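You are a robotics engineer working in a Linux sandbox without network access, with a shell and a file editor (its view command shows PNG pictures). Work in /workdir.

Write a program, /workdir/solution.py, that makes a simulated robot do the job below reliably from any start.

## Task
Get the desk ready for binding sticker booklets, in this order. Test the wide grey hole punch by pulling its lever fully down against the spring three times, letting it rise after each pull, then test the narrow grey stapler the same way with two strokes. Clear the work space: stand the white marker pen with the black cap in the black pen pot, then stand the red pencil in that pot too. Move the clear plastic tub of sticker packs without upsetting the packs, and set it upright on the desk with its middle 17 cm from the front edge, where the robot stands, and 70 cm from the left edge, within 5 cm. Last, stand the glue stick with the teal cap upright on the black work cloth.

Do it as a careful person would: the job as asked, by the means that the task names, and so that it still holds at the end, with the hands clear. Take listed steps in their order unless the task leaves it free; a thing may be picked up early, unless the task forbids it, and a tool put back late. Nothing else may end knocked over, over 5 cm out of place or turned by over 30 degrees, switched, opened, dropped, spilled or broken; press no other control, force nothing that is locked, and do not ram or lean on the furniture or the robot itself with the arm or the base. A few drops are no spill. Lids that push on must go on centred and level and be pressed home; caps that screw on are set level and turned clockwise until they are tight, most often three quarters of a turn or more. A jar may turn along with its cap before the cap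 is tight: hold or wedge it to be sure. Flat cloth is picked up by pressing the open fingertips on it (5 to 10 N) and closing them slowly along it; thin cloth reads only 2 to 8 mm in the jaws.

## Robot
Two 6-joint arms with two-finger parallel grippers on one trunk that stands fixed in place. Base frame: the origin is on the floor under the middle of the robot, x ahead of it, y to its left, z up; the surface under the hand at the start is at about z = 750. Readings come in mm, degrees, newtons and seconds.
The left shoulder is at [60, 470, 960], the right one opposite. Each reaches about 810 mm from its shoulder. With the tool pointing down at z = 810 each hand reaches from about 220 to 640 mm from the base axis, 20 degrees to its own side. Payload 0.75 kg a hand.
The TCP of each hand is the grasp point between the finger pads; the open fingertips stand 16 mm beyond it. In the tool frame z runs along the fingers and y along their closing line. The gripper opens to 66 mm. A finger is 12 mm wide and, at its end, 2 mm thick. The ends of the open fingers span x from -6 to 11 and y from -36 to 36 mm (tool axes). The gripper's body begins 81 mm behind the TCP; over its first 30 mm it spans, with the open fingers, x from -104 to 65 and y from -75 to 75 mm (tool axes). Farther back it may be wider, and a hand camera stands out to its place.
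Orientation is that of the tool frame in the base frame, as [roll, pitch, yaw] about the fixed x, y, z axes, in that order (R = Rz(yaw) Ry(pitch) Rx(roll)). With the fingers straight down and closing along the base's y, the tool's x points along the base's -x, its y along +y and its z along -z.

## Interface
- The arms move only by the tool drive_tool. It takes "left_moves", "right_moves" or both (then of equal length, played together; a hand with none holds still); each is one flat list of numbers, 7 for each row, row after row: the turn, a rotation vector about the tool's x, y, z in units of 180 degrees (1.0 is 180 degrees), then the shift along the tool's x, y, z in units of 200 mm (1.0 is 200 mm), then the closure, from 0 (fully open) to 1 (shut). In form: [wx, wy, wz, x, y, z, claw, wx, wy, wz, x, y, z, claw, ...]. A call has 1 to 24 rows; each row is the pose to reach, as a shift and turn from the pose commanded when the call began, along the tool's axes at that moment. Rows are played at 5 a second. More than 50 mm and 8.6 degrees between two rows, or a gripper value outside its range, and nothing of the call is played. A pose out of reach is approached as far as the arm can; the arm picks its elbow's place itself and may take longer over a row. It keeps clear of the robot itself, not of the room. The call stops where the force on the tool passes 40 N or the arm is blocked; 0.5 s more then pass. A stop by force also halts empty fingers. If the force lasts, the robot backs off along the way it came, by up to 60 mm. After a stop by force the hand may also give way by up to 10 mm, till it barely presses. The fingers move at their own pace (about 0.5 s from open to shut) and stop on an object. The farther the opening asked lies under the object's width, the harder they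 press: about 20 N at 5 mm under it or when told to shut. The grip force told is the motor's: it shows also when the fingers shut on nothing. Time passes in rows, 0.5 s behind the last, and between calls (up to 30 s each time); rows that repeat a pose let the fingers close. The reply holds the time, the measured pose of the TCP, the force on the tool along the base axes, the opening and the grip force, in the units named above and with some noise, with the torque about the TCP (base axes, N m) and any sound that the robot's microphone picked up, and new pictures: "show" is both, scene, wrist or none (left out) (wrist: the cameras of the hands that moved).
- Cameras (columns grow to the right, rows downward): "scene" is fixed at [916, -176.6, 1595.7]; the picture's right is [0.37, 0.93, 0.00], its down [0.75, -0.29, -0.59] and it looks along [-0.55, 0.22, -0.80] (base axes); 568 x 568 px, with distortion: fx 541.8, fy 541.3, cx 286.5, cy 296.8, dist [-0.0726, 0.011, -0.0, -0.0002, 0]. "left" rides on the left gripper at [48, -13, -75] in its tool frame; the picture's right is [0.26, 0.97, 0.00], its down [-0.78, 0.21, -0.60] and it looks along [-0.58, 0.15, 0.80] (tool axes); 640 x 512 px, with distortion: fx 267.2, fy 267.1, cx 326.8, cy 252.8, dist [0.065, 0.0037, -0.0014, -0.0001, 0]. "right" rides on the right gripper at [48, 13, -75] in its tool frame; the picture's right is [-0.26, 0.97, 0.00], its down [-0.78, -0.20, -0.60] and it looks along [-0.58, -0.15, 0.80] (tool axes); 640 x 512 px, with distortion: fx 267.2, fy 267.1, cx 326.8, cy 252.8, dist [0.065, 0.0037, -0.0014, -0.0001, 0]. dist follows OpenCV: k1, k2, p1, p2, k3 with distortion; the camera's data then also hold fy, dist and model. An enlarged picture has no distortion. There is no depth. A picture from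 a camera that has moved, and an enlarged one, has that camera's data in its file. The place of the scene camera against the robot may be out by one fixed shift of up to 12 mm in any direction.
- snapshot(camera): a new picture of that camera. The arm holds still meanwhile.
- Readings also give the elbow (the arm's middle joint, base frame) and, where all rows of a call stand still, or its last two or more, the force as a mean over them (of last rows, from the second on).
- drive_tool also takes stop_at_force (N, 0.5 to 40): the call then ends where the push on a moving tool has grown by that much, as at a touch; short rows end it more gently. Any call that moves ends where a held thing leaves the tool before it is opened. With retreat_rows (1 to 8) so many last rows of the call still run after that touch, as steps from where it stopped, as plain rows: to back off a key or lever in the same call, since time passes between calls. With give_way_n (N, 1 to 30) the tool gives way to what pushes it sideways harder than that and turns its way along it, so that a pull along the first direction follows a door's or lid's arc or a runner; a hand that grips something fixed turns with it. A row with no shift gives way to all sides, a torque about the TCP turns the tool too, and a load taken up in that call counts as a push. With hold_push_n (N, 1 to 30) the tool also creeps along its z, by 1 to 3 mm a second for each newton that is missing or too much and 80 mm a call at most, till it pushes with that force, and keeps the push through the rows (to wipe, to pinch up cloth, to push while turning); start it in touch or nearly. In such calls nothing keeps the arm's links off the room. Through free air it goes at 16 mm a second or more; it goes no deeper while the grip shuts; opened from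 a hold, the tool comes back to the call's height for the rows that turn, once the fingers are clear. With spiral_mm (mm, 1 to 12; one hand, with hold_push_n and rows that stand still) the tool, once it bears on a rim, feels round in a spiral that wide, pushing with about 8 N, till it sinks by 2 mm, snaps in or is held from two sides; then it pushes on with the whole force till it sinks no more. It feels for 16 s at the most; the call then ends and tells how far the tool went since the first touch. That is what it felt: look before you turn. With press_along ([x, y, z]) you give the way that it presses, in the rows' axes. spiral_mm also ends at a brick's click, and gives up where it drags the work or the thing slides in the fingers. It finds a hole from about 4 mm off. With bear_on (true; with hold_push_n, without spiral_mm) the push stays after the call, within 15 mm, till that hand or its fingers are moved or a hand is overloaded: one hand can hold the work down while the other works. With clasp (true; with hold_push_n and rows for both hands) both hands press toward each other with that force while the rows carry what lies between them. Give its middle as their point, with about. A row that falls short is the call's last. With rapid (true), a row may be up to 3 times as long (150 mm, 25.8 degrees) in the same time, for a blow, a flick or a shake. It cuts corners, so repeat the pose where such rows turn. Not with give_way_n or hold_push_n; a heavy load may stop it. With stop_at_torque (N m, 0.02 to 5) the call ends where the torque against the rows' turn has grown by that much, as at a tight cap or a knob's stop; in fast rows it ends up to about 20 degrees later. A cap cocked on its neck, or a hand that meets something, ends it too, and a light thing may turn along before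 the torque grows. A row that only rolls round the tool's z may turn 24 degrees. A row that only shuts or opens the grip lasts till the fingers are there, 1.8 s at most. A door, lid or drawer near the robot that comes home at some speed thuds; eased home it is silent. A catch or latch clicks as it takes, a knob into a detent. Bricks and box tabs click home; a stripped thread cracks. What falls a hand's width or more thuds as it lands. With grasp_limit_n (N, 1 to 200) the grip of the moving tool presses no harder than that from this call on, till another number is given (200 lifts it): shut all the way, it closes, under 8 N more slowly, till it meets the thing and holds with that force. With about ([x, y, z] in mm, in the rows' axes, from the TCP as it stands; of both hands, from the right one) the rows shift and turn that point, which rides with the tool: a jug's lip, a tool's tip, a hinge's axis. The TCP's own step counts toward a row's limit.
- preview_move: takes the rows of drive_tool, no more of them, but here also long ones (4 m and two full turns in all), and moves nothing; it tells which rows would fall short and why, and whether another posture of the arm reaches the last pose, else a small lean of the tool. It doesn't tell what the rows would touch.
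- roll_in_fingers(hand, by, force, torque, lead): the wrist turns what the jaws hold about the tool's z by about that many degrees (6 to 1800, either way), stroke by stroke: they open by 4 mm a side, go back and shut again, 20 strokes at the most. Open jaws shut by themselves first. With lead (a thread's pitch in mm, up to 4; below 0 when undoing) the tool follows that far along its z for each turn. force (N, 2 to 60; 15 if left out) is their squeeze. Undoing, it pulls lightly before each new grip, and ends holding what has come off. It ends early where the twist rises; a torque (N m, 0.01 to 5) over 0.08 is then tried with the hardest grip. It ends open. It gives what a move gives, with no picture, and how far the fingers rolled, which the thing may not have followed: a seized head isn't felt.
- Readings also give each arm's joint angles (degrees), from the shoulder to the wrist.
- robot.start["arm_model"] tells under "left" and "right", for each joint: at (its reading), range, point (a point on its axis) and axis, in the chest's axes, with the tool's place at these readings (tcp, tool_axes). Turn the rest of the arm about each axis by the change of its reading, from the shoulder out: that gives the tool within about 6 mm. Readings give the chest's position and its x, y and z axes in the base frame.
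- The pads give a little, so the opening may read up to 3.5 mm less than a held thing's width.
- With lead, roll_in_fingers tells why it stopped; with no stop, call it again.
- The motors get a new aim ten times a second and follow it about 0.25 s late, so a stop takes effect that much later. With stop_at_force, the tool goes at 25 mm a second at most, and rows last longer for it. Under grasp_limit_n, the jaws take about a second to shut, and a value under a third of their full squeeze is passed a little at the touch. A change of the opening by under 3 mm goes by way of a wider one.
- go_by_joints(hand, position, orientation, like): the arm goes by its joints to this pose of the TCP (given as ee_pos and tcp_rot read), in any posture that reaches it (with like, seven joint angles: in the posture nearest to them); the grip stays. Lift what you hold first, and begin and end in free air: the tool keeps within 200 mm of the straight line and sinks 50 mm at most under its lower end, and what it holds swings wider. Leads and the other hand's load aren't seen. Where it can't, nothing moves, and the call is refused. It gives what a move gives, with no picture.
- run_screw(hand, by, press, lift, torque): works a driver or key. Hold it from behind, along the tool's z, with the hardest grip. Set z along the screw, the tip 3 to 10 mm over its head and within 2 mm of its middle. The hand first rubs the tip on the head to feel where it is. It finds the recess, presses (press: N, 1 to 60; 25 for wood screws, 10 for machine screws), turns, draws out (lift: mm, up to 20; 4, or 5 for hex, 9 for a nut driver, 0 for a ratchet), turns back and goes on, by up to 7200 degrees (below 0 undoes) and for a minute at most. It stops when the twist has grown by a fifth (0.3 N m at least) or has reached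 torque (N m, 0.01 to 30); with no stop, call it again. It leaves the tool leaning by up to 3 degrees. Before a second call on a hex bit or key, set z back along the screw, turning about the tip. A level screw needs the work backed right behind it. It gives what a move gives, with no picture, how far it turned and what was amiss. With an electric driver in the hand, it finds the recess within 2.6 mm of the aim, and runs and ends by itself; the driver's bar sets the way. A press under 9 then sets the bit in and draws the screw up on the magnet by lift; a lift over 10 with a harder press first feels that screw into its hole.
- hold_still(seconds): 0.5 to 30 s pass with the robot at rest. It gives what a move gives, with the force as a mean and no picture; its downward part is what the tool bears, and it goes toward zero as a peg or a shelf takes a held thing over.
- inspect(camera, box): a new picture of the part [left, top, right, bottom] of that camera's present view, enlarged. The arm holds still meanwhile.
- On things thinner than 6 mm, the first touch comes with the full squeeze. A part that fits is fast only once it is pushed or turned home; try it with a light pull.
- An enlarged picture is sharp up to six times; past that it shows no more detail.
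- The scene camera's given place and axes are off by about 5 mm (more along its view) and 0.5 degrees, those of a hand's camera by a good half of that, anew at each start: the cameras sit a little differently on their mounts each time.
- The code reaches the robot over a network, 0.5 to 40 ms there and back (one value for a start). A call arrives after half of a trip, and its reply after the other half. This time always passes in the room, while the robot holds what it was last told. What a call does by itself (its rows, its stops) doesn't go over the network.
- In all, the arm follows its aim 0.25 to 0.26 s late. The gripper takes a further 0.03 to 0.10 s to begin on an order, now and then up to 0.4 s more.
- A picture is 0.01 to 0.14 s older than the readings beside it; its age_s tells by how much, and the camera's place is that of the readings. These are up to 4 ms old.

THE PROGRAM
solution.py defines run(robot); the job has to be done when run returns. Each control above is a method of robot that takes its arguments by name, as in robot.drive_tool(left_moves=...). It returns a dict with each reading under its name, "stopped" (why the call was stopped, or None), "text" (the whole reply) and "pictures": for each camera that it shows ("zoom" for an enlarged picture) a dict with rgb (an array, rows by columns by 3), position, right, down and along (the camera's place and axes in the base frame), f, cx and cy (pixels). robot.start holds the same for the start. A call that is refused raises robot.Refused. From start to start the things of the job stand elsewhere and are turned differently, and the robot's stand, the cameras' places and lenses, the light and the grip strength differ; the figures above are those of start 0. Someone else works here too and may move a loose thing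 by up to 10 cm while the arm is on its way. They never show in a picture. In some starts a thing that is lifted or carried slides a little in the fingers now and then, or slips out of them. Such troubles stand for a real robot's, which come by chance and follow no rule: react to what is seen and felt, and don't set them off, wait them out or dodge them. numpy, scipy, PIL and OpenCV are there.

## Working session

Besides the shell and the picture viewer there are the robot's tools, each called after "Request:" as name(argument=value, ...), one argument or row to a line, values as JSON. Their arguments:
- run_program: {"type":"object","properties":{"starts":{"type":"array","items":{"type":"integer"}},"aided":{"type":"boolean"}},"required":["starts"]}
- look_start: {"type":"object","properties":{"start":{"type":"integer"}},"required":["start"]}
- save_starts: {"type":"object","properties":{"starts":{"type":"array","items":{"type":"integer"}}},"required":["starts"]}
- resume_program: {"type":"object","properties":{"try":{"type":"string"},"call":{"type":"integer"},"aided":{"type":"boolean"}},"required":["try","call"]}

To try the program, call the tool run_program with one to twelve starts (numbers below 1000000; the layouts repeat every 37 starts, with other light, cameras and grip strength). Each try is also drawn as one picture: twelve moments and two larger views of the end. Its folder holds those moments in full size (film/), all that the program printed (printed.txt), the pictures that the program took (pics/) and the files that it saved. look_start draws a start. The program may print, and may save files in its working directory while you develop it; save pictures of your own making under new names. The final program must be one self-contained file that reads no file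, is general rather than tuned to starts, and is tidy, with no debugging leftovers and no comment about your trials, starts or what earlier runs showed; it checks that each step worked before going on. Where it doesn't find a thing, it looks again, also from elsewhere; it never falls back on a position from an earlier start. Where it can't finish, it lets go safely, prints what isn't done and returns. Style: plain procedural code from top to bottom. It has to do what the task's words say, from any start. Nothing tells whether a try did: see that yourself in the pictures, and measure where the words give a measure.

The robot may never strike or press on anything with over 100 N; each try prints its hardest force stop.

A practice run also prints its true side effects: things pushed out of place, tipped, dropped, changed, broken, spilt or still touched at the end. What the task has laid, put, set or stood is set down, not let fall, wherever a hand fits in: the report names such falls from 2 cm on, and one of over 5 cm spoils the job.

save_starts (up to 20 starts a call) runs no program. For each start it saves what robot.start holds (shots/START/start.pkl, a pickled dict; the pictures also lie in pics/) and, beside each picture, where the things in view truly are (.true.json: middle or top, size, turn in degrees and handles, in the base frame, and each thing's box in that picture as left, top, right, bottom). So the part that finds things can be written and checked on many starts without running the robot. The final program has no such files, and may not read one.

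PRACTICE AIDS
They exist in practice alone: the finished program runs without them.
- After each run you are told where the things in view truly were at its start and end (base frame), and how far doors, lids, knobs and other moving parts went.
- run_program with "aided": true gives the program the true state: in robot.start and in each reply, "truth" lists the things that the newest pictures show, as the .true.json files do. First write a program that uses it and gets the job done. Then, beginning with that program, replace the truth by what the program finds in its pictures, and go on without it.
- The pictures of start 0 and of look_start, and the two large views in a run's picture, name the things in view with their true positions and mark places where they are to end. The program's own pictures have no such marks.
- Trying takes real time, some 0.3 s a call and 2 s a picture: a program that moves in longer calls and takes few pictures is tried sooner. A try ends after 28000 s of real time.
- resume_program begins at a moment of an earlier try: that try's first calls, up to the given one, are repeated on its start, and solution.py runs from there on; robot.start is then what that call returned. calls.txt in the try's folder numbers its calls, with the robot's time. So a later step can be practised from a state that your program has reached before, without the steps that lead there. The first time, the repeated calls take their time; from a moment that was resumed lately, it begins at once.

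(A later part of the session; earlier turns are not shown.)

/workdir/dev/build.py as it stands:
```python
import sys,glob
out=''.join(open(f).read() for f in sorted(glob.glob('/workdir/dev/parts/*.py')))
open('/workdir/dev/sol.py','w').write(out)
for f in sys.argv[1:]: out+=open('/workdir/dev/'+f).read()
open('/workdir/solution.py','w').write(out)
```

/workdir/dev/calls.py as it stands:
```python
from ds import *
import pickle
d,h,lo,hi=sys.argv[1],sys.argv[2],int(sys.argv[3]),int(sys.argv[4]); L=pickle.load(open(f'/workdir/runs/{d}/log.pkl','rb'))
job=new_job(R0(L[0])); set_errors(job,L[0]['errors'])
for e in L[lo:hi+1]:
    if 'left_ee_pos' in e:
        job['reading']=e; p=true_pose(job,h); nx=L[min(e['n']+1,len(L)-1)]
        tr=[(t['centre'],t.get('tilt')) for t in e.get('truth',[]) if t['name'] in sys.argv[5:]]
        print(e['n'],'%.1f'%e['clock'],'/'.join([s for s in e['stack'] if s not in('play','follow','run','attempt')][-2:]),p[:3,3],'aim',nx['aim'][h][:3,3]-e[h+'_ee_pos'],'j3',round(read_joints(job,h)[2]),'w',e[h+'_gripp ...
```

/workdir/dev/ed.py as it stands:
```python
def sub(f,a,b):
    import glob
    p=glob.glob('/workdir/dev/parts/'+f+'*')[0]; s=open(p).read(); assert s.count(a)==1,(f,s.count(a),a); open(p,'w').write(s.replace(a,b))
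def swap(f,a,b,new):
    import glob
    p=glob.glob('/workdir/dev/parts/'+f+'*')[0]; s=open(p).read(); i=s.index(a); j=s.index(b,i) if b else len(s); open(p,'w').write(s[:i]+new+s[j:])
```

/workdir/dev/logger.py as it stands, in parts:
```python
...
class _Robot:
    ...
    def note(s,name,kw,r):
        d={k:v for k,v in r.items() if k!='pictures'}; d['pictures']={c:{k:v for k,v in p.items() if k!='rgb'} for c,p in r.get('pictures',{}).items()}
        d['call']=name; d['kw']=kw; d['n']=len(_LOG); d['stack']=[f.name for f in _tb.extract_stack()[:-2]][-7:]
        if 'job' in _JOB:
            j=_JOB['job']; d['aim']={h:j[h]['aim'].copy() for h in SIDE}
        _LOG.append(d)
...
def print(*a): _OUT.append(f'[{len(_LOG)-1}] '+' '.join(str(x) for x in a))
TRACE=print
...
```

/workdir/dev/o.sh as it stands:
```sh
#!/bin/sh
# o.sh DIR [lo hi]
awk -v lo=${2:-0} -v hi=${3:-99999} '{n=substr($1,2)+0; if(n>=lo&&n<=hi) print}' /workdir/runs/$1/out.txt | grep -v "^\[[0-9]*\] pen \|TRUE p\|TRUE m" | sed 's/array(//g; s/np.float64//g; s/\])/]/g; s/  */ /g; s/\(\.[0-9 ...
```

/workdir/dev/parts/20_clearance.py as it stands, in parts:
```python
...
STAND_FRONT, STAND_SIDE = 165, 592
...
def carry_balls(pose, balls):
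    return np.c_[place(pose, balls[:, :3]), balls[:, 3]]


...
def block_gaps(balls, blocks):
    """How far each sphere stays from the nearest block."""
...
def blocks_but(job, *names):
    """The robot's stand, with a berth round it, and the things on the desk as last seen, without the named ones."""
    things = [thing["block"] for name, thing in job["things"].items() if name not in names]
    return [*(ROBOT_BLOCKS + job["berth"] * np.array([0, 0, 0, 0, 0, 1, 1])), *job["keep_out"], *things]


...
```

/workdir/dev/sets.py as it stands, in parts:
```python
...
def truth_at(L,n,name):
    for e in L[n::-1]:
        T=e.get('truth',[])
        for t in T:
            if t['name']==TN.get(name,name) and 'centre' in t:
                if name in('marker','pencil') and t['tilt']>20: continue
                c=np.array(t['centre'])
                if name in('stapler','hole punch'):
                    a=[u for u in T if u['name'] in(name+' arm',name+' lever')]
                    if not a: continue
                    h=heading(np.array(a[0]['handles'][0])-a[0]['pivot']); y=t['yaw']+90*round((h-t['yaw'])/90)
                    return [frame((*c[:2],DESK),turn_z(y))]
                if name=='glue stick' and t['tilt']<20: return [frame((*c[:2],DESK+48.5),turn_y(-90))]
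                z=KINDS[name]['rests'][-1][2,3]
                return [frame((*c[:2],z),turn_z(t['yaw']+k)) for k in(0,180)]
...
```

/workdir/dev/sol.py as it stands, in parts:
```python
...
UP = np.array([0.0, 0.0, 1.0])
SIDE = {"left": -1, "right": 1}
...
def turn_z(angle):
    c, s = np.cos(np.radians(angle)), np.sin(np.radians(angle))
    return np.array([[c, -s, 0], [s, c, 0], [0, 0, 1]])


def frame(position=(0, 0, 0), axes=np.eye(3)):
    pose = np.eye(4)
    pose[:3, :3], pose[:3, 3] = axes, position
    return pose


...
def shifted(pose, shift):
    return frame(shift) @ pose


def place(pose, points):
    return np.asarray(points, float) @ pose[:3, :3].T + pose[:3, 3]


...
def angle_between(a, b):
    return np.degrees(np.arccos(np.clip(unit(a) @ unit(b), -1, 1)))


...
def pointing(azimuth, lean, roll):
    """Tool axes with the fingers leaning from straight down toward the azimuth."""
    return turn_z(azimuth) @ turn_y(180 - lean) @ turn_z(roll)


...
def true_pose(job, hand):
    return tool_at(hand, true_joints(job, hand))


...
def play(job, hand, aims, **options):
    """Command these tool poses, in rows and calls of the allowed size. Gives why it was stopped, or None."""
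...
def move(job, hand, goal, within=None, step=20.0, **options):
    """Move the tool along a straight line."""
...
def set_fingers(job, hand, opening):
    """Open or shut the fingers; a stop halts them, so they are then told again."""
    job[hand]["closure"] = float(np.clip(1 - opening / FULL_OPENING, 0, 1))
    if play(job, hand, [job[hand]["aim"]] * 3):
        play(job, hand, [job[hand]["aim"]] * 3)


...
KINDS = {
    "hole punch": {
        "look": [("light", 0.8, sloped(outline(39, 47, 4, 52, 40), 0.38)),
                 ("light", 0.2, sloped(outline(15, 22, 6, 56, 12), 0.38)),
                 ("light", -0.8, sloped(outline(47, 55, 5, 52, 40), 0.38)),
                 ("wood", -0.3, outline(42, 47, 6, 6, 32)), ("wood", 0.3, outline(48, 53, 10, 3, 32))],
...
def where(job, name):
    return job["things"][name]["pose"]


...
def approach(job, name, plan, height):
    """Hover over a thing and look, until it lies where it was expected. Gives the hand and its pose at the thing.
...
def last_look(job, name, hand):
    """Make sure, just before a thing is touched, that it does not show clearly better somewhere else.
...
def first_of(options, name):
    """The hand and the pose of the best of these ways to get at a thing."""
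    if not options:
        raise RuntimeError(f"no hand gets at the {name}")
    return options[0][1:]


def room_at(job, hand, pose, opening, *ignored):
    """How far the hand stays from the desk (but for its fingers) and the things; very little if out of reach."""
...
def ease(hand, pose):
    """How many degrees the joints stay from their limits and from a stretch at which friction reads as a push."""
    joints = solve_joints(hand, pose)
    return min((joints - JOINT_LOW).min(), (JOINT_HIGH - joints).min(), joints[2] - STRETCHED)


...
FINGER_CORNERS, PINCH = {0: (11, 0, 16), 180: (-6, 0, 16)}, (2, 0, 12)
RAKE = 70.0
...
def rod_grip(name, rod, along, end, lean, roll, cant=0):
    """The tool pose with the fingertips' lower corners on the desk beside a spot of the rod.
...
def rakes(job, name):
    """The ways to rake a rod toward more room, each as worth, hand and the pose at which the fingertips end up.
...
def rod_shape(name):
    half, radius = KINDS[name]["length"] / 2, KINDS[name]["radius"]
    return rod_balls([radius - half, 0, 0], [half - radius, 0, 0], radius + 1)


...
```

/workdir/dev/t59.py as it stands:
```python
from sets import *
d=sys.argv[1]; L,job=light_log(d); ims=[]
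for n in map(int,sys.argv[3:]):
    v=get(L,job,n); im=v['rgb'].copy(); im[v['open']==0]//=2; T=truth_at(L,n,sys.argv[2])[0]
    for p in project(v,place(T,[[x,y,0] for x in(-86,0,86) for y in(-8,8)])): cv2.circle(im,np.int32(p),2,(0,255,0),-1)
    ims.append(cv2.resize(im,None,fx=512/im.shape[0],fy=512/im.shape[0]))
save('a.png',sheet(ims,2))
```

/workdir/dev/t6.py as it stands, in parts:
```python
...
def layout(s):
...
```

```bash
cd /workdir/dev; ./o.sh 030_start143 0 130 | cut -c1-170 | grep -v -E "\] (pen|top) |'tub'|'pen pot'|\] $" | head -30; python3 calls.py 030_start143 left 10 16 | cut -c1-130; python3 build.py logger.py; sed -i "s/and t\['tilt'\]>20: continue/and t['centre'][2]>770: continue/" sets.py; python3 t59.py 030_start143 pencil 13 14
```

```text
[2] fit ['pencil'] [170.8 202.9 754. ] -88 [0.15, 0.15, 0.15, 0.0, 0.0]
[14] fit ['pencil'] [168.7 229.1 754. ] 101 [0.93, 0.78, 0.67, 0.48, 0.58]
[17] fit ['pencil'] [168.7 227.8 754. ] 101 [0.93, 0.78, 0.67, 0.94, 0.62]
[21] fit ['pencil'] [168.6 229.7 754. ] 101 [0.85, 0.73, 0.59, 0.88, 0.57]
[21] last look pencil [ 0. 0. -0.2] [ 1.9 -0.2 0. ] 0.85 0.88
[23] rake [29.4 5. 17.1] [183.7 229.9 774.4] 45.0 23.0
[29] fit ['pencil'] [224.1 238.4 754. ] 102 [0.15, 0.15, 0.15, 0.15, 0.0]
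[35] fit ['pencil'] [168.9 227.4 754. ] 102 [0.88, 0.74, 0.65, 0.0, 0.51]
[35] Trouble: no hand gets at the pencil.
[39] fit ['pencil'] [102.4 102.5 754. ] 174 [0.15, 0.15, 0.15, 0.15, 0.0]
[51] fit ['pencil'] [168.7 227.9 754. ] 101 [0.91, 0.76, 0.64, 0.91, 0.56]
[55] fit ['pencil'] [168.5 228.7 754. ] 101 [0.87, 0.71, 0.59, 0.87, 0.54]
[55] last look pencil [ 0. 0. -0.3] [0.8 0. 0. ] 0.85 0.87
[57] rake [29.4 4.6 17.8] [183.7 229.6 775.2] 45.00 33.0
[63] fit ['pencil'] [224.1 238.4 754. ] 102 [0.15, 0.15, 0.17, 0.15, -0.15]
[69] fit ['pencil'] [168.8 227.3 754. ] 101 [0.87, 0.74, 0.58, 0.0, 0.52]
[73] fit ['pencil'] [168.7 228.2 754. ] 101 [0.93, 0.77, 0.65, 0.93, 0.6]
[83] fit ['pencil'] [168.7 228.2 754. ] 101 [0.86, 0.76, 0.52, 0.87, 0.56]
[83] last look pencil [ 0. 0. -0.1] [0.1 0. 0. ] 0.86 0.87
[85] rake [29.4 1.9 24.1] [183.9 227.1 781.3] 45.00 43.0
[91] fit ['pencil'] [180. 165.4 754. ] 85 [0.32, 0.3, 0.31, 0.15, 0.25]
[92] Trouble: no hand gets at the pencil.
[94] fit ['pencil'] [180. 165.4 754. ] 85 [0.3, 0.3, 0.31, 0.15, 0.16]
[107] fit ['pencil'] [168.3 226.8 754. ] 100 [0.86, 0.61, 0.62, 0.0, 0.55]
[111] fit ['pencil'] [168.7 228.2 754. ] 101 [0.94, 0.8, 0.65, 0.94, 0.61]
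[116] fit ['pencil'] [168.6 229.3 754. ] 101 [0.86, 0.76, 0.65, 0.87, 0.56]
[116] last look pencil [ 0. 0. -0.3] [ 1.1 -0.1 0. ] 0.84 0.87
[120] rake [30. 1.2 6. ] [184.3 226.5 763.4] 45.00 48.0
[126] fit ['pencil'] [215.9 241.5 754. ] 103 [0.31, 0.29, 0.3, 0.15, 0.17]
10 375.7 park/travel [ 280.4  625.5 1054.5] aim [-0.6 -0.9  3.9] j3 109 w 65.8 F [2.6, 1.7, 0.1] 
11 379.7 approach/travel [357.2 413.4 969.6] aim [-0.8 -2.3 -5.8] j3 106 w 65.8 F [1.4, 0.5, 5.3] 
12 383.4 approach/travel [236.9 230.6 820. ] aim [-4.5  1.  -4.9] j3 110 w 65.8 F [3.6, -1.2, 4.9] 
15 385.9 approach/travel [231.9 242.  817.7] aim [-0.1 -0.6  4.1] j3 116 w 65.8 F [11.3, -7.5, -7.8] 
```

View /workdir/viz/a.png

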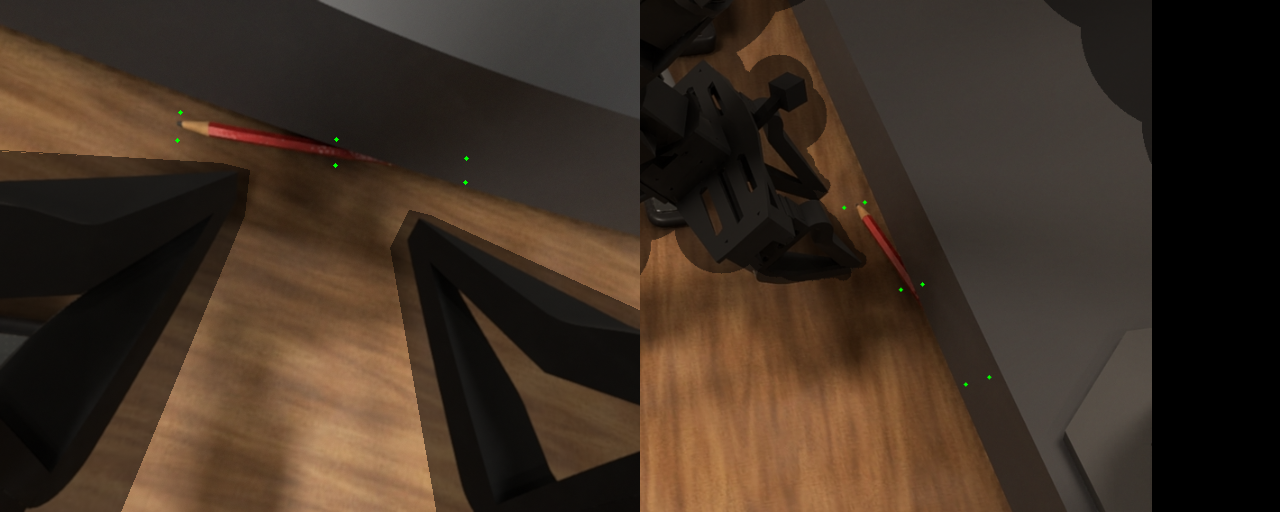

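```bash
cd /workdir/dev; python3 - <<'E'
from ed import sub,swap
sub('20','(0, 0, 0, STAND_FRONT, STAND_SIDE, 0, 835), (60, 470, 0, 0, 0, 85, 985),','(0, 0, 0, STAND_FRONT - 20, STAND_SIDE - 20, 20, 835), (60, 470, 0, 0, 0, 85, 985),')
sub('70','FINGER_CORNERS, PINCH = {0: (11, 0, 16), 180: (-6, 0, 16)}, (2, 0, 12)','FINGER_CORNERS, PINCH = {0: (11, 0, 16), 90: (2.5, -2, 16), 180: (-6, 0, 16), 270: (2.5, 2, 16)}, (2, 0, 12)')
swap('70','def rakes(job, name):','def rod_shape(name):','''def rakes(job, name):
    """The ways to rake a rod toward more room, each as worth, hand and the pose at which the shut fingers end up.

    They may begin a little under the robot's stand, where the robot itself sets the limit.
    """
    rod, kind, bold, options = where(job, name), KINDS[name], {**job, "berth": -10.0}, []
    spots = np.linspace(-0.42, 0.42, 7) * kind["length"]
    for hand, along, turn, lean, roll in product(SIDE, spots, (90, -90), (0, 15, 30, 45), FINGER_CORNERS):
        across = rod @ frame((along, 0, 0), turn_z(turn))
        pose, way = rod_grip(name, across, -2 * kind["radius"] - 4, 1, lean, roll), RAKE * across[:3, 0]
        gaps = [block_gaps(carry_balls(shifted(rod, part * way), rod_shape(name)), blocks_but(job, name)).min()
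                for part in (0, 0.8)]
        room = min(room_at(bold, hand, shifted(pose, shift), 0, name) for shift in (0 * way, way, way + 50 * UP))
        if room > 2 and gaps[1] > gaps[0] + 5:
            worth = min(gaps[1], 40) + 3 * min(room, 23) + min(ease(hand, pose), 10) - abs(along) / 4 - lean / 3
            options.append((worth - 4 * (roll % 180 > 0), hand, shifted(pose, way)))
    return sorted(options, key=lambda option: -option[0])


def rake_out(job, name):
    """Reach over the rod, slide the fingertips down behind it, as far as the robot lets them, and draw it out."""
    hand, end = approach(job, name, lambda job, name: first_of(rakes(job, name), name), 65)
    rod, clear, berth = where(job, name), 2 * KINDS[name]["radius"] + 8, job["berth"]
    way = RAKE * rod[:3, 1] * np.sign(place(np.linalg.inv(rod), place(end, PINCH))[1])
    behind = shifted(end, -way)
    set_fingers(job, hand, 0)
    move(job, hand, shifted(behind, way / 2 + clear * UP), within=2.0)
    last_look(job, name, hand)
    if any(move(job, hand, behind @ frame((0, 0, back)), step=4.0, learn=False) for back in (clear / end[2, 2], 0)):
        play(job, hand, [shifted(job[hand]["aim"], (end - true_pose(job, hand))[2, 3] * UP)] * 3)
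    TRACE("rake", true_pose(job, hand)[:3, 3] - end[:3, 3] + way, place(true_pose(job, hand), PINCH), angle_between(end[:3, 2], -UP), end[2, :3], job["berth"], job["reading"][hand + "_ft_force"])
    move(job, hand, end, step=5.0, learn=False, push=2.0)
    note(job, name, shifted(rod, way / 2))
    job["berth"] = berth
    move(job, hand, shifted(end, 50 * UP - 0.15 * way), step=10.0)


''')
E
python3 build.py logger.py; cat > t61.py <<'E'
from t6 import *
for s,x,y,yaw in((32,168.7,228,101),(2,182,366,116),(32,182.6,328.5,93),(2,172.6,403.8,117),(2,184,448,110)):
    job=layout(s); note(job,'pencil',frame((x,y,754),turn_z(yaw))); t=time.time(); R=rakes(job,'pencil')
    print(s,x,y,len(R),'%.1fs'%(time.time()-t),[(round(w),place(p,PINCH)[:2].round(),round(angle_between(p[:3,2],-UP)),p[2,:2]) for w,h,p in R[:2]])
for r in(90,270): p=pointing(0,45,r); print(r,(p@FINGER_CORNERS[r])[2],(p@[2.5,0,16])[2])
E
python3 t61.py; python3 build.py res.py logger.py
```

```text
32 168.7 228 4 0.5s [(24, array([235., 192.]), 30, array([-0. ,  0.5])), (24, array([235., 191.]), 30, array([ 0. , -0.5]))]
2 182 366 48 0.8s [(70, array([250., 346.]), 30, array([-0.5,  0. ])), (70, array([251., 346.]), 30, array([0.5, 0. ]))]
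32 182.6 328.5 51 0.9s [(66, array([241., 332.]), 30, array([-0. ,  0.5])), (66, array([241., 331.]), 30, array([ 0. , -0.5]))]
2 172.6 403.8 34 0.5s [(53, array([253., 364.]), 30, array([0.5, 0. ])), (52, array([252., 363.]), 30, array([-0.5,  0. ]))]
2 184 448 44 0.8s [(82, array([256., 397.]), 15, array([-0.3,  0. ])), (82, array([257., 398.]), 15, array([0.3, 0. ]))]
90 -12.727922061357855 -11.31370849898476
270 -12.727922061357855 -11.31370849898476
```

```bash
cd /workdir; ls runs | tail -20; wc -l solution.py dev/parts/*; tail -30 solution.py
```

```text
024_start113
024_start115
024_start116
024_start117
025_start113
025_start116
025_start120
025_start125
025_start133
025_start142
026_start113
027_start143
027_start145
027_start148
027_start201
027_start252
027_start303
028_start143
029_start143
030_start143
  2039 solution.py
   140 dev/parts/10_geometry.py
    74 dev/parts/20_clearance.py
   201 dev/parts/30_motion.py
   219 dev/parts/40_pictures.py
   218 dev/parts/50_finding.py
   159 dev/parts/55_survey.py
    61 dev/parts/60_levers.py
   109 dev/parts/65_holding.py
   467 dev/parts/70_rods.py
   193 dev/parts/80_tub.py
   115 dev/parts/85_glue.py
    37 dev/parts/90_run.py
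  4032 total
    def __init__(s,r):
        s.r=r; s.start=r.start; s.Refused=r.Refused; s.note('start',{},r.start)
    def note(s,name,kw,r):
        d={k:v for k,v in r.items() if k!='pictures'}; d['pictures']={c:{k:v for k,v in p.items() if k!='rgb'} for c,p in r.get('pictures',{}).items()}
        d['call']=name; d['kw']=kw; d['n']=len(_LOG); d['stack']=[f.name for f in _tb.extract_stack()[:-2]][-7:]
        if 'job' in _JOB:
            j=_JOB['job']; d['aim']={h:j[h]['aim'].copy() for h in SIDE}
        _LOG.append(d)
    def __getattr__(s,name):
        def f(**kw):
            r=getattr(s.r,name)(**kw); s.note(name,kw,r); return r
        return f
_print=print; _OUT=[]
def print(*a): _OUT.append(f'[{len(_LOG)-1}] '+' '.join(str(x) for x in a))
TRACE=print
def TRUE(job,*names):
    T=[e for e in _LOG if 'truth' in e]
    for t in (T[-1]['truth'] if T else []):
        if t['name'] in(names or ('marker pen','pencil')): print('   TRUE',t['name'],t.get('centre',t.get('top')),'yaw',t.get('yaw',''),'tilt',t.get('tilt',''),t.get('foot_top_z',''))
np.set_printoptions(precision=1,suppress=True,linewidth=200)
_new_job=new_job
def new_job(robot):
    _JOB['job']=_new_job(robot); return _JOB['job']
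_run=run
def run(robot):
    try: _run(_Robot(robot))
    except Exception: print(_tb.format_exc()); _print('CRASH')
    finally:
        j=_JOB['job']; _LOG[0]['errors']=np.concatenate([j['scene_error']]+[j[h][k] for h in SIDE for k in('offsets','mount_error','base_error')])
        _pickle.dump(_LOG,open('log.pkl','wb')); open('out.txt','w').write('\n'.join(_OUT)+'\n')
```

Request:
resume_program(
  try="027_start143",
  call=162,
  aided=true,
)

```text
start 143: the program ran to its end; ended at 482 s after 60 calls; force stops 0; side effects: none; picture: runs/031_start143/film.png
truly, at the start (base frame, mm): hole punch lever middle [280.0, -110.0, 808.0], turned to -0.0 degrees (shut 0.0, open 16.0); stapler arm middle [310.0, 69.0, 791.0], turned to -0.0 degrees (shut 0.0, open 9.0); marker pen middle [428.0, 179.0, 759.0], turned -83.0 degrees; pen pot top [458.0, 462.0, 754.0], turned 43.0 degrees; pencil middle [241.0, 279.0, 754.0], turned -78.0 degrees; sticker tub middle [589.0, 77.0, 783.0], turned -135.0 degrees; desk front strip top [225.0, 50.0, 750.0], turned -90.0 degrees; glue stick middle [322.0, -200.0, 798.0], turned 62.0 degrees; work cloth middle [517.0, -239.0, 751.0]; pencil middle [466.0, 431.0, 839.0], turned 105.0 degrees; pen middle [486.0, 455.0, 825.0], turned 163.0 degrees; marker pen middle [444.0, 452.0, 821.0], turned 150.0 degrees; pen middle [431.0, 471.0, 825.0], turned -21.0 degrees; pencil middle [450.0, 493.0, 839.0], turned -76.0 degrees; pen middle [479.0, 481.0, 825.0], turned -135.0 degrees; pen pot middle [458.0, 462.0, 799.0], turned 43.0 degrees
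truly, at the end (base frame, mm): hole punch lever middle [283.0, -110.0, 808.0], turned to -0.0 degrees (shut 0.0, open 16.0); stapler arm middle [311.0, 68.0, 791.0], turned to -0.0 degrees (shut 0.0, open 9.0); marker pen middle [457.0, 469.0, 821.0], turned 28.0 degrees; pen pot top [458.0, 462.0, 754.0], turned 43.0 degrees; sticker tub middle [589.0, 77.0, 783.0], turned -135.0 degrees; desk front strip top [225.0, 50.0, 750.0], turned -90.0 degrees; glue stick middle [322.0, -200.0, 798.0], turned 62.0 degrees; work cloth middle [517.0, -239.0, 751.0]; pencil middle [450.0, 493.0, 839.0], turned -76.0 degrees; pen middle [431.0, 471.0, 825.0], turned -21.0 degrees; pen middle [479.0, 481.0, 825.0], turned -135.0 degrees; marker pen middle [444.0, 452.0, 821.0], turned 150.0 degrees; pencil middle [466.0, 431.0, 839.0], turned 105.0 degrees; pen middle [486.0, 455.0, 825.0], turned 163.0 degrees; pen pot middle [458.0, 462.0, 799.0], turned 43.0 degrees; index card middle [440.0, 840.0, 751.0], turned -87.0 degrees
truly, parts that move: hole punch lever turns from 0 (shut) to 16 (open) degrees: -0 at the start, -0 to -0 on the way, -0 at the end; stapler arm turns from 0 (shut) to 9 (open) degrees: -0 at the start, -0 to -0 on the way, -0 at the end; pen case lid turns from 0 (shut) to 115 (open) degrees: -0 at the start, -0 to -0 on the way, -0 at the end
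```

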